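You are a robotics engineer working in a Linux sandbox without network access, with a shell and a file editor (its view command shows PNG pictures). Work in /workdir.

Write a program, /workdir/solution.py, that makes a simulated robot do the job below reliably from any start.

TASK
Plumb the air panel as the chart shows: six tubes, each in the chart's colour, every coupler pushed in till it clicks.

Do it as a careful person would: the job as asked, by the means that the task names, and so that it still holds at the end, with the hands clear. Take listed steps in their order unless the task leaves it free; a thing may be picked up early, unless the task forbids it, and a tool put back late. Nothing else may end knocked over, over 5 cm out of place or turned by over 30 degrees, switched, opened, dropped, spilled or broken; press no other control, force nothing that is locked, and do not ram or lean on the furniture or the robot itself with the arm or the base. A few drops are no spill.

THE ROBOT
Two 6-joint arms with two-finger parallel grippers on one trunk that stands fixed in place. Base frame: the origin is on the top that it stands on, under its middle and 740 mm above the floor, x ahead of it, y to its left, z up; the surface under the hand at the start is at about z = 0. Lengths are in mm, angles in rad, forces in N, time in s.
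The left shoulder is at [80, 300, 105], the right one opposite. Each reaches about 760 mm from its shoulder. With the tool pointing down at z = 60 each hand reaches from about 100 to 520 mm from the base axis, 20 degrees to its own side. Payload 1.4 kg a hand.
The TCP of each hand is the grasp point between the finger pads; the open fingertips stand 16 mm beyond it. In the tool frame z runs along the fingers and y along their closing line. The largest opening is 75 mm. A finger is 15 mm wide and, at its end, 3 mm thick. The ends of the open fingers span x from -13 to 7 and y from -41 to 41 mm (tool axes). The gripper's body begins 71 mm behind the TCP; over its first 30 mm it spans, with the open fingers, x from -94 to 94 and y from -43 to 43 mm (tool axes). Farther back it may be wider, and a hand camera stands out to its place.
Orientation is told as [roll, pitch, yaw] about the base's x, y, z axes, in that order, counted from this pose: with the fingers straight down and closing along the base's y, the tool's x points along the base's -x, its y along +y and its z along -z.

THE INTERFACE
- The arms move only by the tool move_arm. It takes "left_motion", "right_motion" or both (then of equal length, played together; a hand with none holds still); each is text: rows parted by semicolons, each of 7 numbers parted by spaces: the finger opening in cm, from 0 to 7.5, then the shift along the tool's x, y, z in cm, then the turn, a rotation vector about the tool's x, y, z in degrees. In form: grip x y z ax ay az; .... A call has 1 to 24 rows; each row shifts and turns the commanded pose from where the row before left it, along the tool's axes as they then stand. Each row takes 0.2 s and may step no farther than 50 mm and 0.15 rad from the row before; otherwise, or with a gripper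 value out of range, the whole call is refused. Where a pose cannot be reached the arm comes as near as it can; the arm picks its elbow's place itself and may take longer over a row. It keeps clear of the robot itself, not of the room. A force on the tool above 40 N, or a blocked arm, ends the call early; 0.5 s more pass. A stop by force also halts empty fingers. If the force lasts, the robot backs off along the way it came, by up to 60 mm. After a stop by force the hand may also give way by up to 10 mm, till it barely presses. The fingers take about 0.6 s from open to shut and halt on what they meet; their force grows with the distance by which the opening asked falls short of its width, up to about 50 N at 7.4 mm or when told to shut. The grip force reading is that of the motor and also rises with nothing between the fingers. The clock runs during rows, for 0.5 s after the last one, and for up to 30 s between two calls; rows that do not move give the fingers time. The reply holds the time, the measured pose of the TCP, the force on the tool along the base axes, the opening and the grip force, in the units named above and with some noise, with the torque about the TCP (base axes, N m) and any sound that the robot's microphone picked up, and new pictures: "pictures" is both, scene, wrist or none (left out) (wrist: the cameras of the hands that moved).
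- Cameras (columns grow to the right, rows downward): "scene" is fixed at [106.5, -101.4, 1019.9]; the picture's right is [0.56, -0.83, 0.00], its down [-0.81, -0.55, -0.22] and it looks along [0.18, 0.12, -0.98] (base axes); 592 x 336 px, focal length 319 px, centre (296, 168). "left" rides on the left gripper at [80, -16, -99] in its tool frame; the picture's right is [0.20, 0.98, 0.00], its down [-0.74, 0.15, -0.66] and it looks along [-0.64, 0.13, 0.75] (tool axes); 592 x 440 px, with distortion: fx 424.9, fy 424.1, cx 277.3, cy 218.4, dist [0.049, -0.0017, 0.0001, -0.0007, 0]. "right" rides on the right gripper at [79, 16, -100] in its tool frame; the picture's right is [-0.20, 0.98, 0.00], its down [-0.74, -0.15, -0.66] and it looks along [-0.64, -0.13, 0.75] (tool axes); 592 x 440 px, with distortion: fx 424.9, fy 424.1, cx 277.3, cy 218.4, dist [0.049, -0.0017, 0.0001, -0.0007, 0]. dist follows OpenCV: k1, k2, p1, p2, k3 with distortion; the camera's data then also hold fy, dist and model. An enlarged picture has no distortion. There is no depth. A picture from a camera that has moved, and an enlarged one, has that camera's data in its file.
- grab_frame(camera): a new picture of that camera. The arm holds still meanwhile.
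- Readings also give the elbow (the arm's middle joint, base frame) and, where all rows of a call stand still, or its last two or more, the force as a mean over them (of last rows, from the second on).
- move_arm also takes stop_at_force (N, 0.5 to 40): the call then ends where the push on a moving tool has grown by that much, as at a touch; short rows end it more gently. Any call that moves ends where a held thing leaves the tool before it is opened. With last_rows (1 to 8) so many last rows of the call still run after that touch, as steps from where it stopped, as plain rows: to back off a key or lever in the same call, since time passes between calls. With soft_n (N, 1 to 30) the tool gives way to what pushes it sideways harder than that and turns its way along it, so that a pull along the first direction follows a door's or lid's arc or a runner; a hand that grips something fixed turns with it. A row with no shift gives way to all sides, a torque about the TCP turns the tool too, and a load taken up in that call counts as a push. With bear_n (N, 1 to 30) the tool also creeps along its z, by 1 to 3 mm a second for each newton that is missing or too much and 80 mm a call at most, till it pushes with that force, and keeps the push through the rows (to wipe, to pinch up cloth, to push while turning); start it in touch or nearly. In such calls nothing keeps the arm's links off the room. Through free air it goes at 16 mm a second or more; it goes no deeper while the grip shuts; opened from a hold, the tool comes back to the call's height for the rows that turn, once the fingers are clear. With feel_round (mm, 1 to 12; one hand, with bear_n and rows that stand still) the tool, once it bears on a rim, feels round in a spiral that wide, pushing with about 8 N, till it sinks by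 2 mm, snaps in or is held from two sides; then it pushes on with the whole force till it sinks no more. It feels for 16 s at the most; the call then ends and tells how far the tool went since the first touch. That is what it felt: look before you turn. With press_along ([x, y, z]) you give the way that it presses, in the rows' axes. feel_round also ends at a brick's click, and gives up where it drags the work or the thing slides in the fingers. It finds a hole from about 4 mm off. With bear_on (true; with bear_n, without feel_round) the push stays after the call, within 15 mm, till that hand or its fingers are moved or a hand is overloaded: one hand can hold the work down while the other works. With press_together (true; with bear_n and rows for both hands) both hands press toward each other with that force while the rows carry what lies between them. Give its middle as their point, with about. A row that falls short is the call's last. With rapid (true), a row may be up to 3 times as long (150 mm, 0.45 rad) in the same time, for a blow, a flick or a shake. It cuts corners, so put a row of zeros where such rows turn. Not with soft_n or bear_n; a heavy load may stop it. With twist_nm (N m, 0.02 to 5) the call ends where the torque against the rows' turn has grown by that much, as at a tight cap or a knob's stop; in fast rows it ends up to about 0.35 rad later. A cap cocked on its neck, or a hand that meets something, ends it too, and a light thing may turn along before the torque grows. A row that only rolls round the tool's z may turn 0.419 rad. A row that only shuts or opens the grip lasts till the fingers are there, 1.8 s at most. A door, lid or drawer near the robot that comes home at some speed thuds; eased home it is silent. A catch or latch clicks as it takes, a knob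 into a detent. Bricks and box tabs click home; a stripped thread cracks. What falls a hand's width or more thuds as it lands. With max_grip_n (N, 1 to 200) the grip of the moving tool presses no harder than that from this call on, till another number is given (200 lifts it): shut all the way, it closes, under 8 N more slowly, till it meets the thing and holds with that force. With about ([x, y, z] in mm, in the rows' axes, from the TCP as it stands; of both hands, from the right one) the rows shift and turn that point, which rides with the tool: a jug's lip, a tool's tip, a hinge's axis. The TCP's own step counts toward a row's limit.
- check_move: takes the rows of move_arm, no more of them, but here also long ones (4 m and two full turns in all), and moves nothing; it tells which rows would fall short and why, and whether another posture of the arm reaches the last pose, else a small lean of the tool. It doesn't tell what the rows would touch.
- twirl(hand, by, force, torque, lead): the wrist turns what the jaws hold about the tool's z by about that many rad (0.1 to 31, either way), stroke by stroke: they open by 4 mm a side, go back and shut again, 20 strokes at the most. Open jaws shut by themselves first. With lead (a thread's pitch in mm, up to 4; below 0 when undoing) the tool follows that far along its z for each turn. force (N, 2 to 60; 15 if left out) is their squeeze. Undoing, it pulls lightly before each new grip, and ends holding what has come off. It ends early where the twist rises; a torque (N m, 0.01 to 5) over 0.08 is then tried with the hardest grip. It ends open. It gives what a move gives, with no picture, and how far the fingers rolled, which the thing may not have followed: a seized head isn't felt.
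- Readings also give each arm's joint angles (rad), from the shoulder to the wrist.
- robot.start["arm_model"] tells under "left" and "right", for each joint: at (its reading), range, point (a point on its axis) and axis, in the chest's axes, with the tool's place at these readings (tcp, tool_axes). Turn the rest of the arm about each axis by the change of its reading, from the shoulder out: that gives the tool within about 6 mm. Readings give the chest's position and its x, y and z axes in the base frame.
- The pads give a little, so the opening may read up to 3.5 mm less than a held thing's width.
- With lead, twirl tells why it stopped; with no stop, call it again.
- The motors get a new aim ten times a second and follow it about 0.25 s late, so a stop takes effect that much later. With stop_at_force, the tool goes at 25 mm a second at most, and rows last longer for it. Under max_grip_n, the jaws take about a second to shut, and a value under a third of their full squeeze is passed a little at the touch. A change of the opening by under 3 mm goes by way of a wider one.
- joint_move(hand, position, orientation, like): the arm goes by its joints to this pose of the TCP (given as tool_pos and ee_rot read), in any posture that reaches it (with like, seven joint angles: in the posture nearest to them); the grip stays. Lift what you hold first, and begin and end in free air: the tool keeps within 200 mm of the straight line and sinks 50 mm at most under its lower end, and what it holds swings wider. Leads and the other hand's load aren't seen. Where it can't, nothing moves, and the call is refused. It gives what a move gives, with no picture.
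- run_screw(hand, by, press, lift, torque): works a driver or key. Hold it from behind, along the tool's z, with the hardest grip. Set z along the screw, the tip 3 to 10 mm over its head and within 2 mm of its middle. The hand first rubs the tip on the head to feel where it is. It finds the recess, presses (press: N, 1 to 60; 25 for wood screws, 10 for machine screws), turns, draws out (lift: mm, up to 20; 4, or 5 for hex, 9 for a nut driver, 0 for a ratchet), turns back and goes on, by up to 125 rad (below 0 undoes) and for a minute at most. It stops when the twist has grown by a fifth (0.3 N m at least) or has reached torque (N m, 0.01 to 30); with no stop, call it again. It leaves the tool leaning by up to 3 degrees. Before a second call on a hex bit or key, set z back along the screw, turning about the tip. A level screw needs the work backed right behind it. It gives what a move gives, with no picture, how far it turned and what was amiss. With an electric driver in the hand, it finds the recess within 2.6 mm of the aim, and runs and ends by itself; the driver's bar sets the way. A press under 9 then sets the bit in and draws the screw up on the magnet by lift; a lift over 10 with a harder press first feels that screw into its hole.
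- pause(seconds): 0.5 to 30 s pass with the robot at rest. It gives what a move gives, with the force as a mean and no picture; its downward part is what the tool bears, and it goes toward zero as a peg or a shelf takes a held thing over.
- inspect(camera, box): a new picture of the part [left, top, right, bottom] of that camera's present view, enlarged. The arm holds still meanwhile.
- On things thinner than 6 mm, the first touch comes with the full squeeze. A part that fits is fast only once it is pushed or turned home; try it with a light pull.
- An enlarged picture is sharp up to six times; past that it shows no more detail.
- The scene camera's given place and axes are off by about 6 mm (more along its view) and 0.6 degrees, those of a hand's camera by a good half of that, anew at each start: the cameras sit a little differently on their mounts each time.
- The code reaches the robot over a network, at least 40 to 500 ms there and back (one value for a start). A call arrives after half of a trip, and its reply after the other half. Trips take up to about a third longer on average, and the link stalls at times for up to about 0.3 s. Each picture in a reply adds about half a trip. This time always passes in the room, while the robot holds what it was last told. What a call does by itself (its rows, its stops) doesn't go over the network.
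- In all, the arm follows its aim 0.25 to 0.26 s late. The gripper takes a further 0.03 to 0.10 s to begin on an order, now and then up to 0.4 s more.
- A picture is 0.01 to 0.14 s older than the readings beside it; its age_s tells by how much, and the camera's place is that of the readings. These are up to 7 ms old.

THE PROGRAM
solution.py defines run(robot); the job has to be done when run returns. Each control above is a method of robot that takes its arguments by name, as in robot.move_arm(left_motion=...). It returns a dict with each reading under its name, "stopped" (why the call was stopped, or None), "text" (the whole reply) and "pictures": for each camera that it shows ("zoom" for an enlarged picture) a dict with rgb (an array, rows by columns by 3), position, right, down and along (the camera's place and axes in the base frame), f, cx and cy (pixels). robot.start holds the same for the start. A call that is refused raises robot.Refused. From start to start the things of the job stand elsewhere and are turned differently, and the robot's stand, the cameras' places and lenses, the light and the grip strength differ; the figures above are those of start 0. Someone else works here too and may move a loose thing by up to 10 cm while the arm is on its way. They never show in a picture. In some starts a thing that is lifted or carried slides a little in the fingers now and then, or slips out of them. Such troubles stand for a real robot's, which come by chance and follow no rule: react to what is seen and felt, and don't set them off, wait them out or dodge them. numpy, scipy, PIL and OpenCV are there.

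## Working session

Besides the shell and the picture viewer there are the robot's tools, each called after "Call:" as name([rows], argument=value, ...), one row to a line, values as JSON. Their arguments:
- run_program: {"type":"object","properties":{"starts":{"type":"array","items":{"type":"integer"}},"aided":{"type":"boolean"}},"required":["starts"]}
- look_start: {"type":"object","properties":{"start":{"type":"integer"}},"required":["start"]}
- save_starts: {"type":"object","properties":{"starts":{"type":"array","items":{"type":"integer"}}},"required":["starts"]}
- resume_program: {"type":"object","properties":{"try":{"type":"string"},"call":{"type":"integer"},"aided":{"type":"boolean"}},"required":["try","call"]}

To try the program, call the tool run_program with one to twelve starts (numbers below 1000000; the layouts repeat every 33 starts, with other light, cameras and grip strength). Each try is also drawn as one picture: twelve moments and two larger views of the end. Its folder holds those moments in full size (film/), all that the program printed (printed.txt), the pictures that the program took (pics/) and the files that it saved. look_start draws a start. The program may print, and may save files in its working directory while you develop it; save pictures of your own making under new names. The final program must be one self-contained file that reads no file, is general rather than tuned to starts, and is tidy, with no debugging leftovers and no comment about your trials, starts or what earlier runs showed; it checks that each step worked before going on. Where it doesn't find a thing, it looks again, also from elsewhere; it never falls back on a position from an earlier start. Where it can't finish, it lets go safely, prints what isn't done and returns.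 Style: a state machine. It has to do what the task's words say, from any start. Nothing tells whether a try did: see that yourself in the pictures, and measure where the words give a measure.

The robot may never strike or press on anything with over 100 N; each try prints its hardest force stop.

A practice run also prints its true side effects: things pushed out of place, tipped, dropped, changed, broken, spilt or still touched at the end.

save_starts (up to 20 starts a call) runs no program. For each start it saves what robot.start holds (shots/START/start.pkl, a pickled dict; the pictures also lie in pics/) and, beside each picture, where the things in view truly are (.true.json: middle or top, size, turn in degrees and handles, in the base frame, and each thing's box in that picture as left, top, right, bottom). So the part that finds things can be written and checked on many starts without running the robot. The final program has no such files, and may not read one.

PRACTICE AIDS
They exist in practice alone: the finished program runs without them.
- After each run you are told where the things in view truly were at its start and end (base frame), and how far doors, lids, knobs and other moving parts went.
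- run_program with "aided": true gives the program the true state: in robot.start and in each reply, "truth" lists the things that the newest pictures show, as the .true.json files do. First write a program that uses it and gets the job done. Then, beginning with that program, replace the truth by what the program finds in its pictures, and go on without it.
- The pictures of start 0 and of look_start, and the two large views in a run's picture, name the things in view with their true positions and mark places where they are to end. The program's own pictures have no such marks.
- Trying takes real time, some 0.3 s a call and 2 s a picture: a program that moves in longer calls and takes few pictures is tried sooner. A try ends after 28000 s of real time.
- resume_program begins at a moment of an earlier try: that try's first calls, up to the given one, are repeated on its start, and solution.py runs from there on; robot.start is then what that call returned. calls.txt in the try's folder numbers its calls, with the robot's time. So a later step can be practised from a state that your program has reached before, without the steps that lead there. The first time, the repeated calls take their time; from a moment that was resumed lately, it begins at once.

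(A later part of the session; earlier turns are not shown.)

View /workdir/runs/018_start2/film.png

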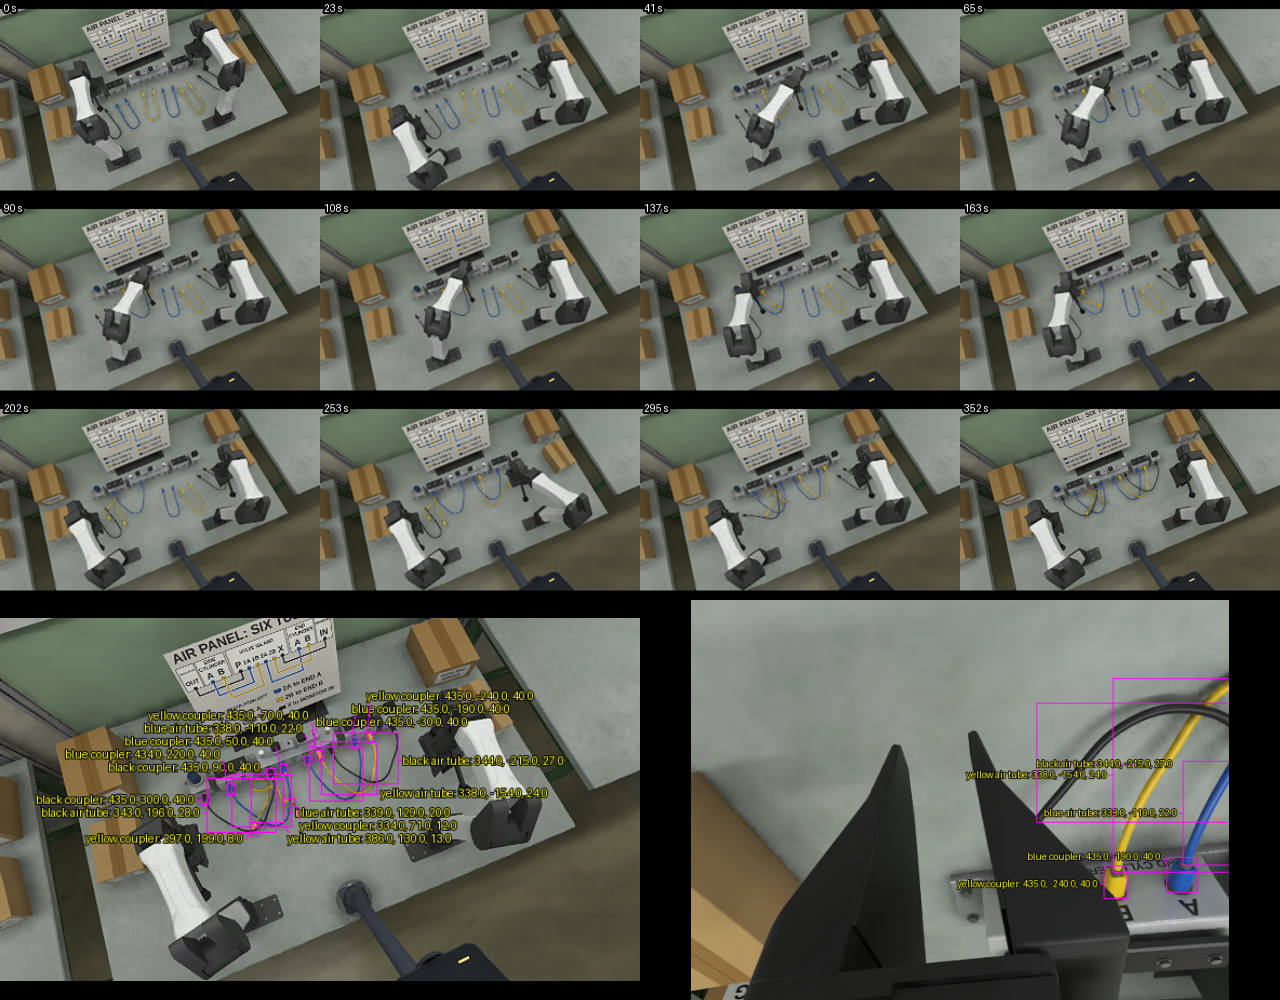

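```bash
cd /workdir && ls && wc -l plumb.py dev.py && sed -n 1,480p plumb.py
```

```text
__pycache__
core.py
dev.py
exp.py
fit0.py
fit1.py
lib.py
mont.py
pics
plumb.py
runs
see.py
shots
show.py
solution.py
start0
t0.py
t1.py
t2.py
tips.py
v
vis0.py
wrap.py
  944 plumb.py
   54 dev.py
  998 total
"""Plumbs the air panel: six tubes, twelve push-in couplers, seen with the hand cameras only."""
from dataclasses import dataclass
from functools import cached_property

import cv2
import numpy as np
from scipy.optimize import least_squares
from scipy.spatial.transform import Rotation

BLUE, YELLOW, BLACK = range(3)
COLOURS = ('blue', 'yellow', 'black')
SIGN = {'left': 1, 'right': -1}
UP = np.array([0, 0, 1.0])

# The panel's ports from left to right, and their distance from its middle.
PORTS = ('OUT', 'SIDE A', 'SIDE B', 'P', '1A', '1B', '2A', '2B', 'X', 'END A', 'END B', 'IN')
PORT_Y = np.array([310, 230, 180, 100, 60, 20, -20, -60, -100, -180, -230, -310.0])
PORT_Z = 40.0
RING_RADIUS = 9.0


@dataclass(frozen=True)
class Tube:
    colour: int
    ports: tuple
    side: str


# The chart. Inner tubes come first, so that finished loops cover few loose couplers.
CHART = (Tube(YELLOW, (2, 5), 'left'), Tube(BLUE, (6, 9), 'right'), Tube(BLUE, (1, 4), 'left'),
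         Tube(YELLOW, (7, 10), 'right'), Tube(BLACK, (0, 3), 'left'), Tube(BLACK, (8, 11), 'right'))


# ---------------------------------------------------------------- geometry

FINGERS_DOWN = np.diag([-1.0, 1.0, -1.0])


def unit(v):
    return v / np.linalg.norm(v, axis=-1, keepdims=True)


def turn(vector):
    return Rotation.from_rotvec(vector).as_matrix()


def turn_of(R):
    return Rotation.from_matrix(R).as_rotvec()


def attitude(roll, pitch, yaw):
    return Rotation.from_euler('xyz', [roll, pitch, yaw]).as_matrix() @ FINGERS_DOWN


def wrap(angle):
    return (angle + np.pi) % (2 * np.pi) - np.pi


def port_places(panel):
    x, y, yaw = panel
    return np.c_[x - np.sin(yaw) * PORT_Y, y + np.cos(yaw) * PORT_Y, np.full(12, PORT_Z)]


def lying(x, y, heading):
    """The pose of a coupler on the table: its middle, and axes with x toward the nipple."""
    return np.array([x, y, 7.0]), turn(heading * UP)


# ---------------------------------------------------------------- pictures

def sample(image, uv):
    uv = np.asarray(uv, np.float32) - 0.5
    flat = uv.reshape(-1, uv.shape[-2], 2)
    out = cv2.remap(image, flat[..., 0], flat[..., 1], cv2.INTER_LINEAR, borderMode=cv2.BORDER_REPLICATE)
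    return out.reshape(uv.shape[:-1] + image.shape[2:])


def paints(rgb):
    """How blue, how yellow or brass, and how black each pixel is, with the light's cast taken out."""
    f = rgb.astype(np.float32)
    bright = f.mean(2)
    plain = (bright > np.percentile(bright, 55)) & (np.ptp(f, axis=2) < 0.3 * bright)
    f = cv2.GaussianBlur(f / np.median(f[plain], axis=0).astype(np.float32), (0, 0), 0.6)
    bright = f.max(2)
    ground = cv2.morphologyEx(cv2.medianBlur(bright, 5), cv2.MORPH_CLOSE, np.ones((81, 81)))
    ground = cv2.blur(ground, (31, 31)).clip(0.6, 1.1)
    tint = (f[..., 2] - f[..., 0]) / (f[..., 2] + f[..., 0] + 0.15)
    blue = np.clip(0.5 + (tint - 0.22) / 0.2, 0, 1)
    warm = np.clip(0.5 - (tint + 0.22) / 0.2, 0, 1)
    black = np.clip(0.5 + (0.5 - bright / ground) / 0.22, 0, 1) * (1 - blue) * (1 - warm)
    return np.dstack([blue, warm, black]).astype(np.float32)


class View:
    """A picture with its camera; hidden marks the pixels that the fingers take up."""

    def __init__(self, picture):
        self.rgb = picture['rgb']
        self.pos = self.axes = self.hidden = None
        self.f = np.array([picture['f'], picture.get('fy', picture['f'])], float)
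        self.c = np.array([picture['cx'], picture['cy']], float)
        self.dist = np.asarray(picture.get('dist', np.zeros(5)), float)

    @cached_property
    def paint(self):
        return paints(self.rgb)

    def pixels(self, slopes):
        k1, k2, p1, p2, k3 = self.dist
        x, y = slopes[..., 0], slopes[..., 1]
        r2 = x * x + y * y
        gain = 1 + r2 * (k1 + r2 * (k2 + r2 * k3))
        return self.c + self.f * np.stack([x * gain + 2 * p1 * x * y + p2 * (r2 + 2 * x * x),
                                           y * gain + 2 * p2 * x * y + p1 * (r2 + 2 * y * y)], -1)

    def slopes(self, uv):
        xy = (uv - self.c) / self.f
        for _ in range(5):
            xy = xy + (uv - self.pixels(xy)) / self.f
        return xy

    def project(self, points):
        C = (points - self.pos) @ self.axes
        return self.pixels(C[..., :2] / np.maximum(C[..., 2:], 20))

    def rays(self, uv):
        xy = self.slopes(uv)
        return np.concatenate([xy, np.ones_like(xy[..., :1])], -1) @ self.axes.T

    def meet(self, uv, point, normal):
        rays = self.rays(uv)
        return self.pos + rays * (((point - self.pos) @ normal) / (rays @ normal))[..., None]

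    def shows(self, uv):
        inside = ((uv > 1) & (uv < np.array(self.rgb.shape[1::-1]) - 1)).all(-1)
        return inside & (sample(self.hidden, uv) < 0.5)


def find_rings(view):
    """The whole brass rings round free ports: (slopes of the middle, depth by size)."""
    f = cv2.GaussianBlur(view.rgb.astype(np.float32), (0, 0), 0.65)
    chroma = f[..., 0] - f[..., 2]
    warmth = chroma / (f.mean(2) + 10)
    warmth -= np.median(warmth[f.max(2) > np.percentile(f.max(2), 45)])
    rings, middles = [], []
    for level in (0.42, 0.3, 0.58):
        contours, tree = cv2.findContours((warmth > level).astype(np.uint8), cv2.RETR_CCOMP, cv2.CHAIN_APPROX_NONE)
        for contour, (_, _, child, parent) in zip(contours, tree[0] if contours else []):
            if parent >= 0 or child < 0 or len(contour) < 25:
                continue
            middle, size, angle = cv2.fitEllipse(contour)
            middle, radii = np.array(middle) + 0.5, np.array(size) / 2
            axes = turn(np.radians(angle) * UP)[:2, :2].T
            if radii[1] > 2.2 * radii[0] or any(np.linalg.norm(middle - m) < 6 for m in middles):
                continue
            if np.std(np.linalg.norm((contour[:, 0] + 0.5 - middle) @ axes.T / radii, axis=1)) * radii[1] > 0.6:
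                continue
            angles = np.linspace(0, 2 * np.pi, 48, endpoint=False)
            spokes = (np.c_[np.cos(angles), np.sin(angles)] * (radii + 0.5)) @ axes
            across = np.linspace(-1, 1, 29) * min(3.5, radii[0] / 3.5)
            profile = sample(chroma, middle + spokes[:, None] + unit(spokes)[:, None] * across[:, None])
            high, low = profile[:, :3].mean(1, keepdims=True), profile[:, -3:].mean(1, keepdims=True)
            if np.min(high - low) < max(0.3 * np.median(high - low), 1):
                continue
            share = np.clip((profile - low) / (high - low), 0, 1).mean(1)
            edge = middle + spokes + unit(spokes) * (across[-1] * (2 * share - 1))[:, None]
            anchor = view.pos + 200 * view.rays(middle)
            on_face = view.meet(edge, anchor, np.array([1.0, 0, 0])) - anchor
            (y, z), (narrow, wide), _ = cv2.fitEllipse(on_face[:, 1:].astype(np.float32))
            if wide < 1.35 * narrow:
                middles.append(middle)
                rings.append((view.slopes(view.project(anchor + [0, y, z])), 400 * RING_RADIUS / np.sqrt(narrow * wide)))
    return rings


def name_rings(view, rings):
    """Tells the rings' ports by the pattern of their gaps: (ports, rough panel pose), or None."""
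    if len(rings) < 4:
        return None
    P = view.pos + np.array([np.r_[xy, 1] * depth for xy, depth in rings]) @ view.axes.T
    along = np.linalg.svd(P - P.mean(0))[2][0]
    spots = (P - P.mean(0)) @ along * np.sign(along[1])
    options = []
    for scale in (0.95, 0.975, 1, 1.025, 1.05):
        for shift in np.arange(-150, 151, 2.0):
            y = P[:, 1].mean() - shift + spots * scale
            ports = np.abs(y[:, None] - PORT_Y).argmin(1)
            options.append((np.sqrt(np.mean((y - PORT_Y[ports]) ** 2)), list(ports)))
    cost, ports = min(options)
    rival = min(c for c, other in options if other != ports)
    if cost > 4 or rival < 2 * cost + 2 or len(set(ports)) < len(ports):
        return None
    return ports, np.r_[P[:, 0].mean(), (P[:, 1] - PORT_Y[ports]).mean(), 0]


def match_rings(view, rings, panel, within):
    """The rings that lie near a port of the known panel: (port, slopes)."""
    C = (port_places(panel) - view.pos) @ view.axes
    matches = []
    for xy, depth in rings:
        miss = np.linalg.norm(C[:, :2] - xy * C[:, 2:], axis=1)
        port = miss.argmin()
        if miss[port] < within and abs(depth / C[port, 2] - 1) < 0.15:
            matches.append((port, xy))
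    return matches


def find_fingers(views):
    """The shut fingers are what is dark in every picture: their mask and the pixel of their tip."""
    greys = [cv2.GaussianBlur(view.rgb.mean(2), (0, 0), 0.6) for view in views]
    bright = np.percentile([g / np.percentile(g[:130], 70) for g in greys], 80, axis=0)
    dark = cv2.morphologyEx((bright < 0.55).astype(np.uint8), cv2.MORPH_OPEN, np.ones((3, 3)))
    _, labels, stats, _ = cv2.connectedComponentsWithStats(dark)
    rows, cols = np.nonzero(labels == 1 + stats[1:, cv2.CC_STAT_AREA].argmax())
    mask = np.zeros(dark.shape, np.float32)
    for row in np.unique(rows):
        mask[row, cols[rows == row].min():cols[rows == row].max() + 1] = 1
    tip = np.array([cols[rows < rows.min() + 6].mean() + 0.5, rows.min()])
    return cv2.dilate(mask, np.ones((7, 7))), tip


# ---------------------------------------------------------------- couplers

def prism(start, start_radius, end, end_radius, flat=0.414):
    ring = np.array([(a * p, b * q) for a in (1, -1) for b in (1, -1) for p, q in ((1, flat), (flat, 1))])
    return np.vstack([np.c_[np.full(8, x), radius * ring] for x, radius in ((start, start_radius), (end, end_radius))])


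# A coupler along its own x: brass nipple, body, steel collar and the first bit of tube.
PARTS = np.array([prism(10, 3.5, 21.2, 3.2), prism(-16, 7, 10, 7, 0.55), prism(-22, 3.9, -16, 5), prism(-32, 3, -22, 3)])
NIPPLE_TIP = np.array([22.0, 0, 0])
NIPPLE_LENGTH = 12.0


class Patch:
    """The pixels round a coupler's presumed place, and how well a pose of the coupler explains them."""

    def __init__(self, view, colour, pose, margin, grain):
        self.view, self.colour, self.blur = view, colour, 1.5 * grain
        self.depth = max((pose[0] - view.pos) @ view.axes[:, 2], 20)
        outline = self.outlines(pose).reshape(-1, 2)
        grid = [np.arange(a - margin, b + margin, grain) for a, b in zip(outline.min(0), outline.max(0))]
        self.xy = np.stack(np.meshgrid(*grid), -1).reshape(-1, 2).astype(np.float32)
        self.xy = self.xy[self.distance(outline) < margin]
        uv = view.pixels(self.xy / self.depth)
        self.seen = view.shows(uv).astype(np.float32)
        paint = sample(view.paint, uv)
        self.own, self.warm = paint[:, colour], paint[:, YELLOW]
        self.other = paint.sum(1) - self.own

    def outlines(self, pose):
        C = (PARTS @ pose[1].T + pose[0] - self.view.pos) @ self.view.axes
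        return (C[..., :2] / np.maximum(C[..., 2:], 20) * self.depth).astype(np.float32)

    def distance(self, points):
        hull = cv2.convexHull(points)[:, 0]
        outward = unit((np.roll(hull, -1, 0) - hull)[:, ::-1] * np.float32([1, -1]))
        return (outward @ self.xy.T - (outward * hull).sum(1)[:, None]).max(0)

    def cover(self, pose):
        """The share of each pixel that each part takes up, nearer parts hiding farther ones."""
        outlines, free, shares = self.outlines(pose), 1.0, [None] * len(PARTS)
        for i in np.argsort(np.abs(PARTS[:, :, 0].mean(1) - (self.view.pos - pose[0]) @ pose[1][:, 0])):
            shares[i] = free * np.clip(0.5 - self.distance(outlines[i]) / self.blur, 0, 1)
            free = free - shares[i]
        return shares

    def misfit(self, pose):
        nipple, body, collar, stub = self.cover(pose)
        weight = self.seen * (1 - 0.6 * self.other)
        if self.colour == YELLOW:
            return (body + stub + nipple - self.own) * weight
        painted = body + stub + collar * self.own * (self.colour == BLACK)
        return np.r_[(painted - self.own) * weight, (nipple - self.warm) * self.seen]

    def fit(self, pose_of, start, steps, spread=np.inf):
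        """Gauss-Newton over the parameters of pose_of: (parameters, cost)."""
        x = start = np.array(start, float)
        steps = np.array(steps, float)

        def residuals(x):
            return np.r_[self.misfit(pose_of(x)), 2 * (x - start) / spread]

        r = residuals(x)
        for _ in range(8):
            J = np.array([residuals(x + d) - residuals(x - d) for d in np.diag(steps) / 2])
            dx = np.linalg.solve(J @ J.T + 0.01 * np.eye(len(x)), -J @ r) * steps
            for gain in (2.0, 1.0, 0.4):
                better = residuals(x + gain * dx)
                if better @ better < r @ r:
                    x, r = x + gain * dx, better
                    break
            else:
                break
        return x, r @ r

    def grades(self, pose):
        """How much of the body is in view, and the share of the right paint on each part and round them."""
        nipple, body, _, stub = self.cover(pose)
        gap = np.min([self.distance(outline) for outline in self.outlines(pose)], 0)

        def share(paint, where):
            return float(((paint * where) @ self.seen + 0.5) / (where @ self.seen + 1))

        return dict(seen=float(body @ self.seen / (body.sum() + 1)), body=share(self.own, body),
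                    covered=share(self.other, body), nipple=share(self.warm, nipple), stub=share(self.own, stub),
                    halo=share(self.own, 1.0 * ((gap > 1.2) & (gap < 4))))


@dataclass(eq=False)
class Coupler:
    colour: int
    place: np.ndarray
    heading: float
    score: float
    clutter: float
    tube: Tube = None

    @property
    def pose(self):
        return lying(*self.place, self.heading)


def clutter_beside(view, pose, along):
    """The share of the fingers' landing places, beside the body at this station, that tubes take up."""
    worst = 0.0
    for side in (1, -1):
        spots = np.array([(along + x, side * y, -3.0) for x in range(-6, 7, 2) for y in (10.5, 12, 13.5, 15)])
        uv = view.project(spots @ pose[1].T + pose[0])
        open_to_view = view.shows(uv)
        outline = cv2.convexHull(view.project(PARTS[1] @ pose[1].T + pose[0]).astype(np.float32))
        open_to_view &= [cv2.pointPolygonTest(outline, tuple(point), True) < -3 for point in uv]
        worst = max(worst, ((sample(view.paint, uv).sum(1) > 0.75) & open_to_view).sum() / (open_to_view.sum() + 4))
    return worst


def fit_lying(view, colour, place):
    """The coupler that lies about there, or None."""
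    def pose_of(x):
        return lying(*x)

    patch = Patch(view, colour, lying(*place, 0), 28, 1.8)
    headings = np.linspace(-np.pi, np.pi, 24, endpoint=False)
    costs = np.array([np.sum(patch.misfit(lying(*place, heading)) ** 2) for heading in headings])
    dips = [i for i in np.argsort(costs) if costs[i] <= min(costs[i - 1], costs[(i + 1) % 24])][:3]
    x, _ = min((patch.fit(pose_of, [*place, headings[i]], [1.5, 1.5, 0.12]) for i in dips), key=lambda fit: fit[1])
    patch = Patch(view, colour, lying(*x), 6, 0.7)
    x, _ = patch.fit(pose_of, x, [0.6, 0.6, 0.04])
    g = patch.grades(lying(*x))
    if g['seen'] < 0.6 or g['body'] < 0.5 or g['body'] + g['covered'] < 0.8 or g['halo'] > 0.45:
        return None
    score = g['body'] - g['halo'] + 0.5 * g['seen'] + 0.4 * min(g['nipple'], 0.5) + 0.3 * g['stub'] - 0.9
    return Coupler(colour, x[:2], wrap(x[2]), score, max(g['covered'], clutter_beside(view, lying(*x), GRIP_STATION)))


def find_couplers(view, colour, wanted):
    """The couplers of this colour on the table, where wanted(places) holds. Bodies are thicker than tubes."""
    mask = ((view.paint[..., colour] > 0.5) & (view.hidden < 0.5)).astype(np.uint8)
    width = cv2.distanceTransform(cv2.morphologyEx(mask, cv2.MORPH_CLOSE, np.ones((3, 3))), cv2.DIST_L2, 5)
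    rows, cols = np.nonzero((width >= cv2.dilate(width, np.ones((5, 5)))) & (width > 4))
    P = view.meet(np.c_[cols, rows] + 0.5, 7 * UP, UP)
    radius = width[rows, cols] * ((P - view.pos) @ view.axes[:, 2]) / view.f[0]
    keep = (radius > 5) & (radius < 16) & (np.linalg.norm(P - view.pos, axis=1) < 480) & wanted(P[:, :2])
    found, tried = [], []
    for place in P[keep][np.argsort(-radius[keep]), :2]:
        if all(np.linalg.norm(place - other) > 11 for other in tried):
            coupler = fit_lying(view, colour, place)
            tried.append(place)
            if coupler:
                found.append(coupler)
                tried.append(coupler.place)
    return found


def distinct(couplers):
    """One sighting for each coupler, the best first."""
    kept = []
    for coupler in sorted(couplers, key=lambda c: -c.score):
        if all(np.linalg.norm(coupler.place - other.place) > 16 for other in kept):
            kept.append(coupler)
    return kept


# ---------------------------------------------------------------- arms

JOINTS = [0, 1, 3, 4, 5, 6]
STIFFNESS = np.array([170, 200, 200, 12.5, 12.5, 12.5])   # of the joints, N m per rad
FINGER_TIP = np.array([0, 0, 16.0])                # tool frame
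FINGER_CORNER = np.array([5.0, 0, 15.6])           # the point of the shut fingers that the camera sees as their tip
GRIP_STATION = -6.0                                # where along the coupler the fingertips take it


@dataclass
class Stop:
    """A stop on a hand's way: its true pose, mm a row on the way there, a push, a new opening, rows of rest."""
    p: np.ndarray = None
    R: np.ndarray = None
    pace: float = 45.0
    force: np.ndarray = None
    opening: float = None
    wait: int = 0


def as_text(rows):
    return '; '.join(' '.join(f'{x:.4f}' for x in row) for row in rows)


class Chain:
    """An arm's kinematics."""
    MASSES = (1.0, 0.8, 0.4, 0.4, 0.6)

    def __init__(self, start, side):
        model, chest = start['arm_model'][side], np.array(start['chest position'])
        self.at = np.array(model['at'])[JOINTS]
        self.range = np.array(model['range'])[JOINTS]
        self.point = np.array(model['point'])[JOINTS] + chest
        self.axis = unit(np.array(model['axis'])[JOINTS])
        self.tcp = np.array(model['tcp']) + chest
        self.tool = Rotation.from_matrix(np.array(model['tool_axes']).T).as_matrix()
        self.cross = np.array([np.cross(np.eye(3), axis) for axis in self.axis])

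    def forward(self, q):
        """For each row of joint angles: the TCP, the tool's axes, and each joint's point and axis."""
        q = np.atleast_2d(q)
        R, shift, points, axes = np.tile(np.eye(3), (len(q), 1, 1)), np.zeros((len(q), 3)), [], []
        for i, K in enumerate(self.cross):
            points.append(R @ self.point[i] + shift)
            axes.append(R @ self.axis[i])
            angle = (q[:, i] - self.at[i])[:, None, None]
            R = R @ (np.eye(3) + np.sin(angle) * K + (1 - np.cos(angle)) * (K @ K))
            shift = points[-1] - R @ self.point[i]
        return R @ self.tcp + shift, R @ self.tool, np.stack(points, 1), np.stack(axes, 1)

    def jacobian(self, q):
        p, R, points, axes = (x[0] for x in self.forward(q))
        return p, R, np.vstack([np.cross(axes, p - points).T, axes.T])

    def inverse(self, p, R, q):
        """The joint angles for a pose, and how far they stay from their limits."""
        for _ in range(60):
            p1, R1, J = self.jacobian(q)
            miss = np.r_[p - p1, 200 * turn_of(R @ R1.T)]
            if np.abs(miss).max() < 0.01:
                return q, np.minimum(q - self.range[:, 0], self.range[:, 1] - q).min()
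            J[3:] *= 200
            step = np.linalg.solve(J.T @ J + 4 * np.eye(6), J.T @ miss)
            q = q + step * min(1, 0.4 / np.abs(step).max())
        return q, -1.0

    def load(self, q):
        """The weight's torque on the three joints that carry it."""
        p, R, points, axes = self.forward(q)
        middles = [(points[:, i] + points[:, i + 1]) / 2 for i in (1, 2, 3)] + [points[:, 5], p + R @ [-44.0, 0, -100]]
        return np.stack([sum(9.81e-3 * mass * (np.cross(UP, middle - points[:, j]) * axes[:, j]).sum(1)
                             for mass, middle in zip(self.MASSES[j - 1:], middles[j - 1:])) for j in (1, 2, 3)], 1)

    def shift(self, q, dq):
        """How the tool's pose changes when the joints turn on by dq."""
        p0, R0, _, _ = self.forward(q)
        p1, R1, _, _ = self.forward(q + dq)
        return p1 - p0, R1 @ R0.transpose(0, 2, 1)


class Hand:
    """One arm's readings, and the errors that lie between them and the truth.

    error holds six joint offsets, the sag of three joints under load, and the camera mount's shift and turn.
    """
    SPREAD = np.r_[np.radians([1, 1, 1, 3, 2, 3, 0.2, 0.2, 0.4]), 3, 3, 3, np.radians([0.3, 0.3, 0.3])]

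    def __init__(self, start, side):
        self.side, self.chain = side, Chain(start, side)
        self.error, self.sightings = np.zeros(15), []
        self.fingers = self.tip_slopes = None
        self.read(start)
        self.aim, self.opening = (self.p, self.R), self.gap
        picture = start['pictures'][side]
        self.mount_pos = self.R.T @ (np.array(picture['position']) - self.p)
        axes = np.c_[picture['right'], picture['down'], picture['along']]
        self.mount_axes = Rotation.from_matrix(self.R.T @ axes).as_matrix()
```

```bash
cd /workdir && sed -n 480,960p plumb.py
```

```text
        self.mount_axes = Rotation.from_matrix(self.R.T @ axes).as_matrix()

    def read(self, reply):
        self.p = np.array(reply[self.side + '_tool_pos'])
        self.R = attitude(*reply[self.side + '_ee_rot'])
        self.q = np.array(reply[self.side + '_joint angles'])[JOINTS]
        self.gap = reply[self.side + '_finger_gap']

    def correction(self, q, error, load=None):
        q = np.atleast_2d(q)
        dq = np.tile(error[:6], (len(q), 1))
        dq[:, 1:4] += error[6:9] * (self.chain.load(q) if load is None else load)
        return self.chain.shift(q, dq)

    def pose(self):
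        """Where the tool truly is."""
        dp, dR = self.correction(self.q, self.error)
        return self.p + dp[0], dR[0] @ self.R

    def command(self, p, R, force=None):
        """What to command so that the tool truly stands at this pose, pushing with this force: (p, R, margin)."""
        q, p1, R1 = self.q, p, R
        for _ in range(3):
            q, margin = self.chain.inverse(p1, R1, q)
            dp, dR = self.correction(q, self.error)
            p1, R1 = p - dp[0], dR[0].T @ R
        if force is not None:
            dp, dR = self.chain.shift(q, self.chain.jacobian(q)[2][:3].T @ force / 1000 / STIFFNESS)
            p1, R1 = p1 + dp[0], dR[0] @ R1
        return p1, R1, margin

    def rows(self, way):
        """The rows that lead from the last commanded pose along a way."""
        (p0, R0), rows = self.aim, []
        for stop in way:
            self.opening = self.opening if stop.opening is None else stop.opening
            if stop.p is not None:
                p, R, _ = self.command(stop.p, stop.R, stop.force)
                twist = turn_of(R0.T @ R)
                count = int(np.ceil(max(np.linalg.norm(p - p0) / stop.pace, np.linalg.norm(twist) / 0.14, 1)))
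                for _ in range(count):
                    rows.append(np.r_[self.opening / 10, R0.T @ (p - p0) / 10 / count, np.degrees(twist) / count])
                    R0 = R0 @ turn(twist / count)
                p0 = p
            rows += [self.still_row()] * stop.wait
        self.aim = (p0, R0)
        return rows

    def still_row(self):
        return np.r_[self.opening / 10, np.zeros(6)]

    def mount(self, error):
        return self.mount_pos + error[9:12], turn(error[12:15]) @ self.mount_axes

    def place(self, view):
        """Sets a view's camera where this hand's camera now is."""
        (p, R), (offset, axes) = self.pose(), self.mount(self.error)
        view.pos, view.axes, view.hidden = p + R @ offset, R @ axes, self.fingers
        return view

    def view(self, picture):
        return self.place(View(picture))

    def note(self, matches):
        for port, xy in matches:
            self.sightings.append(np.r_[self.q, self.p, self.R.ravel(), self.chain.load(self.q)[0], port, xy])

    def misfit(self, error, panel):
        """How far the rays to the sighted rings and to the fingertips pass them by, in standard deviations."""
        offset, axes = self.mount(error)
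        out = [error / self.SPREAD]
        if self.sightings:
            S = np.array(self.sightings)
            dp, dR = self.correction(S[:, :6], error, S[:, 18:21])
            R = dR @ S[:, 9:18].reshape(-1, 3, 3)
            C = np.einsum('ni,nij->nj', port_places(panel)[S[:, 21].astype(int)] - S[:, 6:9] - dp - R @ offset, R @ axes)
            miss = (C[:, :2] - S[:, 22:24] * C[:, 2:]).ravel() / 0.8
            out.append(miss / (1 + miss ** 2 / 9) ** 0.25)
        if self.tip_slopes is not None:
            C = (FINGER_CORNER - offset) @ axes
            out.append((C[:2] - self.tip_slopes * C[2]) / 0.3)
        return np.concatenate(out)


def calibrate(hands, panel):
    """Fits the panel's pose and the hands' errors to all sightings."""
    def residuals(x):
        return np.concatenate([[x[2] / 0.05]] + [h.misfit(e, x[:3]) for h, e in zip(hands, x[3:].reshape(-1, 15))])

    scale = np.concatenate([[5, 5, 0.01]] + [Hand.SPREAD] * len(hands))
    x = least_squares(residuals, np.concatenate([panel] + [h.error for h in hands]), x_scale=scale, max_nfev=20).x
    for hand, error in zip(hands, x[3:].reshape(-1, 15)):
        hand.error = error
    return x[:3]


# ---------------------------------------------------------------- the job

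# Poses for the left hand (x, y, z, pitch, yaw); the right hand's are their mirror images.
SURVEY_POSES = ((330, 300, 130, -0.35, -0.25), (365, 280, 85, -0.45, 0.0), (365, 190, 85, -0.5, 0.25),
                (300, 170, 110, -0.5, -0.35))
LOOKOUTS = ((230, 130, 135, 0.0, -0.35), (220, 200, 135, 0.0, 0.0), (225, 345, 135, 0.0, 0.0))
SPARE_LOOKOUTS = ((300, 390, 130, -0.05, 0.0), (300, 260, 130, -0.05, 0.0), (300, 130, 130, -0.05, -0.2),
                  (300, 125, 130, -0.05, -0.7), (190, 170, 125, 0.1, -0.2), (190, 330, 125, 0.1, 0.2))
TRAVEL_Z = 85.0         # of the TCP: fingers and a held coupler clear the plugged couplers
WORK_PITCH = -0.47      # leans the gripper back, clear of the panel's top
OPENING = 24.0
# Ways to take a coupler (pitch, turn against its heading). Only the first suits the ports; the others serve to shift it.
GRIPS = ((WORK_PITCH, 0), (-0.2, 0), (0.05, 0), (-0.3, np.pi), (0.05, np.pi), (0.3, 0), (0.3, np.pi))
# Corners of the gripper and its camera in the tool frame.
GRIPPER = np.array([(x, side * y, z) for side in (1, -1) for x, y, z in (
    (-6, 15, 16), (6, 15, 16), (-29, 24, -21), (-61, 37, -44), (-96, 43, -60), (-94, 43, -101), (94, 43, -71), (105, 40, -105))])
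SEARCH = ((0, 0), (0, 4.5), (0, -4.5), (4.5, 0), (-4.5, 0), (0, 9))   # sideways and upward offsets at a port
MOST_TRIES = 6


def mirrored(pose, side):
    x, y, z, pitch, yaw = pose
    return np.array([x, y * SIGN[side], z], float), attitude(0, pitch, yaw * SIGN[side])


def at_height(p, z):
    return np.r_[p[:2], z]


class Job:
    """The state machine. Each state is a method that returns the next state."""

    def __init__(self, robot):
        self.robot, self.reply = robot, robot.start
        self.hands = {side: Hand(robot.start, side) for side in SIGN}
        self.panel = None
        self.loose, self.fresh = [], False
        self.plugged, self.tries = set(), np.zeros(12, int)
        self.tube = self.port = self.target = self.hand = self.grip = None
        self.held = None     # the held coupler's pose in the tool frame
        self.slid = 0.0      # how far it seems to have slid upward since it was taken

    # ---- moving and looking

    def move(self, ways, pictures='none', keep_aim=False):
        """Leads hands along ways, counted from where they are or, with keep_aim, from their last command.

        Returns what was heard.
        """
        rows = {}
        for hand, way in ways.items():
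            if not keep_aim:
                hand.aim = (hand.p, hand.R)
            rows[hand] = hand.rows(way)
        count, heard = max(map(len, rows.values())), ''
        for first in range(0, count, 24):
            motions = {hand.side + '_motion': as_text((own + [hand.still_row()] * count)[first:min(first + 24, count)])
                       for hand, own in rows.items()}
            self.reply = self.robot.move_arm(pictures=pictures, **motions)
            heard += str(self.reply.get('heard', ''))
            for hand in self.hands.values():
                hand.read(self.reply)
            if self.reply['stopped'] or 'out of reach' in self.reply['text']:
                for hand in ways:
                    hand.aim = (hand.p, hand.R)
                break
        return heard

    def go(self, *way, **options):
        return self.move({self.hand: way}, **options)

    def picture(self, hand):
        return self.reply['pictures'].get(hand.side) or self.robot.grab_frame(camera=hand.side)['pictures'][hand.side]

    def settle(self, p, R, within, free_axis):
        """Works the hand to a pose against the joints' friction; along one axis it may stay off."""
        for _ in range(3):
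            if np.linalg.norm(np.cross(self.hand.pose()[0] - p, free_axis)) < within:
                break
            self.go(Stop(p, R))

    @staticmethod
    def way_to(hand, p, R, pace=45.0):
        """A way that rises to the travel height, crosses, and comes down."""
        p0, R0 = hand.pose()
        way = [Stop(at_height(p0, TRAVEL_Z), R0, pace)] if p0[2] < TRAVEL_Z - 15 else []
        if p[2] < TRAVEL_Z - 15:
            way.append(Stop(at_height(p, TRAVEL_Z), R, pace))
        return way + [Stop(p, R, pace)]

    def can_work_at(self, hand, p, R):
        """Whether the hand can come down to this pose, clear of the panel and of the robot itself."""
        x, y, z = ((p + GRIPPER @ R.T - at_height(self.panel, 0)) @ turn(self.panel[2] * UP)).T
        if np.any((np.abs(y) < 365) & (((x > -3) & (z < 72)) | ((x > 5) & (z < 112)))):
            return False
        p0, R0, rows = hand.p, hand.R, []
        for point in (at_height(p, TRAVEL_Z), p):
            p1, R1, margin = hand.command(point, R)
            if margin < 0.04:
                return False
            rows.append(np.r_[OPENING / 10, R0.T @ (p1 - p0) / 10, np.degrees(turn_of(R0.T @ R1))])
            p0, R0 = p1, R1
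        return 'fall short' not in self.robot.check_move(**{hand.side + '_motion': as_text(rows)})['text']

    def look_around(self, pose):
        """Both hands go to a pose with shut fingers and take a picture."""
        for hand in self.hands.values():
            hand.opening = 0
        self.move({h: self.way_to(h, *mirrored(pose, h.side)) for h in self.hands.values()}, pictures='wrist')
        return [(hand, self.picture(hand)) for hand in self.hands.values()]

    def recalibrate(self):
        self.panel = calibrate(list(self.hands.values()), self.panel)

    # ---- keeping track of the couplers

    def on_table(self, places):
        return (places[:, 0] < self.panel[0]) & (places[:, 0] > 120) & (np.abs(places[:, 1] - self.panel[1]) < 520)

    def open_ports(self, tube):
        return [port for port in tube.ports if port not in self.plugged]

    def couplers_in(self, views):
        colours = {tube.colour for tube in CHART if self.open_ports(tube)}
        return [c for view in views for colour in colours for c in find_couplers(view, colour, self.on_table)]

    def take_stock(self, sightings):
        """Gives each loose coupler its tube: of a colour's two tubes the left one has the couplers farther left.

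        Tells whether all were found.
        """
        self.loose, self.fresh = [], True
        for colour in range(3):
            owners = [t for side in SIGN for t in CHART if (t.colour, t.side) == (colour, side) for _ in self.open_ports(t)]
            found = distinct([c for c in sightings if c.colour == colour])[:len(owners)]
            if len(found) == len(owners) or len(set(owners)) == 1:
                for coupler, tube in zip(sorted(found, key=lambda c: -c.place[1]), owners):
                    coupler.tube = tube
                self.loose += found
        print('stock', ' '.join('%s%s%d,%d/%d(%.2f,%.2f)' % (COLOURS[c.colour][2], c.tube.side[0], *c.place, np.degrees(c.heading), c.score, c.clutter) for c in sorted(self.loose, key=lambda c: -c.place[1])))
        return len(self.loose) + len(self.plugged) == 12

    # ---- the held coupler

    def holds(self):
        return 11 < self.hand.gap < 15

    def grip_pose(self, grip):
        (pitch, flip), (middle, axes) = grip, self.target.pose
        R = attitude(0, pitch, self.target.heading + flip)
        return middle + axes @ [GRIP_STATION, 0, -3.5] - R @ FINGER_TIP, R

    def tool_pose(self, middle, axes):
        """The tool's pose that gives the held coupler this pose."""
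        R = axes @ self.held[1].T
        return middle - R @ self.held[0], R

    def at_port(self, depth, offset=(0, 0)):
        """The tool's pose that puts the nipple's tip this deep into the port."""
        facing = turn(self.panel[2] * UP)
        return self.tool_pose(port_places(self.panel)[self.port] + facing @ ([depth, *offset] - NIPPLE_TIP), facing)

    def tip_at_port(self):
        """The nipple's tip from the port's mouth: inward, sideways, upward."""
        p, R = self.hand.pose()
        tip = p + R @ (self.held[0] + self.held[1] @ NIPPLE_TIP)
        return (tip - port_places(self.panel)[self.port]) @ turn(self.panel[2] * UP)

    def slide_seen(self, view):
        """How far above its expected place the body's front edge shows between the fingers, against the panel."""
        p, R = self.hand.pose()
        rises = np.arange(-16, 9, 0.5)
        edge = np.array([[(10, y * SIGN[self.hand.side], 7 + rise) for rise in rises] for y in (0.5, 2, 3.5)])
        body = sample(view.paint, view.project(p + (self.held[0] + edge @ self.held[1].T) @ R.T)).sum(2).mean(0)
        step = np.convolve(body, np.r_[-np.ones(6) / 6, 0, np.ones(8) / 8], 'valid')
        self.debug = (view, view.project(p + (self.held[0] + edge @ self.held[1].T) @ R.T), 8 + step.argmax())
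        return rises[8 + step.argmax()] if step.max() > 0.35 else 0.0

    def push(self, offset, steps):
        """Presses the coupler along the port's axis by (depth, force) steps; returns what was heard."""
        inward = turn(self.panel[2] * UP) @ [1, 0, -0.2]
        heard = self.go(*[Stop(*self.at_port(depth, offset), 14, force * inward) for depth, force in steps], keep_aim=True)
        print('   push', steps[-1], self.tip_at_port().round(1), self.reply[self.hand.side + '_wrist_force'], heard)
        return heard

    # ---- states

    def survey(self):
        """Finds the panel, and by its rings the errors of both arms and cameras."""
        shots, guesses = [], []
        for count, pose in enumerate(SURVEY_POSES + LOOKOUTS + SPARE_LOOKOUTS, 1):
            for hand, picture in self.look_around(pose):
                view = hand.view(picture)
                rings = find_rings(view)
                named = name_rings(view, rings)
                if named:
                    hand.note(zip(named[0], [xy for xy, _ in rings]))
                    guesses.append(named[1])
                shots.append((hand, self.reply, view, rings))
            if count >= len(SURVEY_POSES + LOOKOUTS) and all(len(h.sightings) >= 8 for h in self.hands.values()):
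                break
        if not guesses:
            print('The panel was not found.')
            return self.finish
        for hand in self.hands.values():
            views = [view for owner, _, view, _ in shots if owner is hand]
            hand.fingers, tip = find_fingers(views)
            hand.tip_slopes = views[0].slopes(tip)
        self.panel = np.median(guesses, axis=0)
        self.recalibrate()
        for hand in self.hands.values():
            hand.sightings = []
        for hand, reply, view, rings in shots:
            hand.read(reply)
            hand.note(match_rings(hand.place(view), rings, self.panel, 15))
        self.recalibrate()
        for hand, reply, view, _ in shots:
            hand.read(reply)
            hand.place(view)
        self.take_stock(self.couplers_in(view for _, _, view, _ in shots[-2 * len(LOOKOUTS):]))
        return self.choose if len(self.loose) == 12 else self.scan

    def scan(self):
        """Looks the table over for the loose couplers, from more places while some are missing."""
        sightings = []
        for count, pose in enumerate(LOOKOUTS + SPARE_LOOKOUTS, 1):
            sightings += self.couplers_in(hand.view(picture) for hand, picture in self.look_around(pose))
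            if count >= len(LOOKOUTS) and self.take_stock(sightings):
                break
        return self.choose

    def choose(self):
        """Picks the next coupler and its port: a begun tube first, then a tube that nothing lies on."""
        options = []
        for rank, tube in enumerate(CHART):
            ports = self.open_ports(tube)
            ends = sorted((c for c in self.loose if c.tube == tube), key=lambda c: -c.place[1])
            if not ports or len(ends) < len(ports) or self.tries[ports].max() >= MOST_TRIES:
                continue
            for i, (coupler, port) in enumerate(zip(ends, ports)):
                cost = rank + 3 * self.tries[port] + 20 * max(max(c.clutter for c in ends) - 0.08, 0)
                if len(ports) == 2:     # the first end should draw the loop open, but not taut
                    spread = (port_places(self.panel)[port, 1] - ends[1 - i].place[1]) * (1 - 2 * i)
                    cost += 8 + abs(spread - 180) / 300
                options.append((cost, port, tube, coupler))
        if not options:
            return self.scan if len(self.plugged) < 12 and not self.fresh else self.finish
        _, self.port, self.tube, self.target = min(options, key=lambda option: option[0])
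        self.tries[self.port] += 1
        self.hand, self.fresh = self.hands[self.tube.side], False
        return self.approach

    def approach(self):
        """Hovers over the coupler and looks again until it lies where it is expected; the other hand stands aside."""
        hand, target = self.hand, self.target
        hand.opening = 0
        for _ in range(4):
            self.grip = next((grip for grip in GRIPS if self.can_work_at(hand, *self.grip_pose(grip))), None)
            if self.grip is None:
                break
            for other in self.hands.values():
                p, R = mirrored(LOOKOUTS[-1], other.side)
                if other is not hand and np.linalg.norm(other.pose()[0] - p) > 30:
                    self.move({other: self.way_to(other, p, R)})
            p, R = self.grip_pose(self.grip)
            self.go(*self.way_to(hand, at_height(p, TRAVEL_Z - 8), R), pictures='wrist')
            found = find_couplers(hand.view(self.picture(hand)), target.colour,
                                  lambda places: np.linalg.norm(places - target.place, axis=1) < 45)
            if not found:
                break
            seen = min(found, key=lambda c: np.linalg.norm(c.place - target.place) - 30 * c.score)
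            moved = np.linalg.norm(seen.place - target.place) > 15 or abs(wrap(seen.heading - target.heading)) > 0.3
            target.place, target.heading = seen.place, seen.heading
            print('   hover', seen.place.round(1), round(np.degrees(seen.heading), 1), round(seen.score, 2), round(seen.clutter, 2), self.grip)
            if not moved:
                return self.grasp
        return self.scan

    def grasp(self):
        """Sets the fingers down on either side of the body and shuts them."""
        hand = self.hand
        p, R = self.grip_pose(self.grip)
        self.go(Stop(at_height(p, hand.pose()[0][2] - 10), R, opening=OPENING), Stop(p + 18 * UP, R, 25))
        self.settle(p + 18 * UP, R, 2.0, UP)
        self.go(Stop(p, R, 10, wait=1), Stop(opening=0, wait=2))
        (p1, R1), (middle, _) = hand.pose(), self.target.pose
        print('   grip', (p1 - p).round(1), hand.gap)
        self.loose.remove(self.target)
        if not self.holds():
            return self.let_go
        self.held = (R1.T @ (middle - p1) * [1, 0, 1], attitude(0, *self.grip).T)
        return self.carry if self.grip == GRIPS[0] else self.lay_down

    def carry(self):
        """Takes the coupler over the other tubes to its port and looks at both."""
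        hand = self.hand
        self.go(*self.way_to(hand, *self.at_port(-33), 32), pictures='wrist')
        if not self.holds():
            return self.let_go
        view = hand.view(self.picture(hand))
        self.slid = self.slide_seen(view)
        print('   held', self.held[0].round(1), 'slid', self.slid)
        hand.note(match_rings(view, find_rings(view), self.panel, 8))
        self.recalibrate()
        return self.insert

    def insert(self):
        """Feeds the nipple into the port, searching round if it meets the face, and presses till it clicks."""
        first = [(0, -self.slid)] if abs(self.slid) > 2.5 else []
        for offset in first + list(SEARCH):
            self.go(Stop(*self.at_port(-7, offset), 15))
            self.settle(*self.at_port(-7, offset), 1.5, np.array([1.0, 0, 0]))
            print('   before', self.tip_at_port().round(1))
            heard = self.push(offset, [(-2, 0), (1, 0), (4, 1), (7, 3), (9, 6), (11, 10), (12, 14)])
            if 'snap' not in heard and self.tip_at_port()[0] > 7 and not self.reply['stopped']:
                heard += self.push(offset, [(12, 19)])
            if not self.reply['stopped']:
                heard += self.push(offset, [(12, 0), (11, -2.5)])
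            if not self.holds():
                return self.let_go
            if heard.rfind('snap') > heard.rfind('pop') and self.tip_at_port()[0] > 5:
                self.plugged.add(self.port)
                self.held = (self.held[0] - self.held[1] @ [0, *offset], self.held[1])
                return self.release
            self.go(Stop(*self.at_port(-10, offset), 10), keep_aim=True)
        return self.lay_down

    def release(self):
        """Eases the trial pull off, opens and rises clear."""
        p, R = self.at_port(NIPPLE_LENGTH)
        self.go(Stop(p, R, wait=1), Stop(opening=OPENING, wait=1), Stop(at_height(p - [8, 0, 0], TRAVEL_Z + 5), R, 20), keep_aim=True)
        self.held = None
        print('plugged', PORTS[self.port])
        return self.choose

    def lay_down(self):
        """Lays the held coupler before its port, turned toward it as far as the arm allows, to be taken anew."""
        hand, port = self.hand, port_places(self.panel)[self.port]
        spots = [port[:2] + (x, y) for x in (-85, -110, -135) for y in (0, -30, 30)]
        spots.sort(key=lambda spot: -min([np.linalg.norm(spot - c.place) for c in self.loose] + [50]))
        axis = hand.pose()[1] @ self.held[1][:, 0]
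        for share in (0, 0.25, 0.5, 0.75, 1):
            for spot in spots[:3]:
                middle, axes = lying(*spot, share * np.arctan2(axis[1], axis[0]))
                p, R = self.tool_pose(middle + UP, axes)
                if self.can_work_at(hand, p, R):
                    self.go(*self.way_to(hand, p + 12 * UP, R, 30), Stop(p, R, 8))
                    return self.let_go
        return self.let_go

    def let_go(self):
        """Opens the fingers and rises clear."""
        p, R = self.hand.pose()
        self.go(Stop(opening=max(OPENING, self.hand.gap + 8), wait=2), Stop(at_height(p, max(p[2], TRAVEL_Z)), R, 20))
        self.held = None
        return self.scan

    def finish(self):
        """Takes the hands back and tells what is not done."""
        self.move({h: self.way_to(h, *mirrored(LOOKOUTS[-1], h.side)) for h in self.hands.values()})
        for tube in CHART:
            for port in self.open_ports(tube):
                print(f'Not done: the {COLOURS[tube.colour]} tube is not plugged into {PORTS[port]}.')


def run(robot):
    state = Job(robot).survey
    while state:
        state = state()
```

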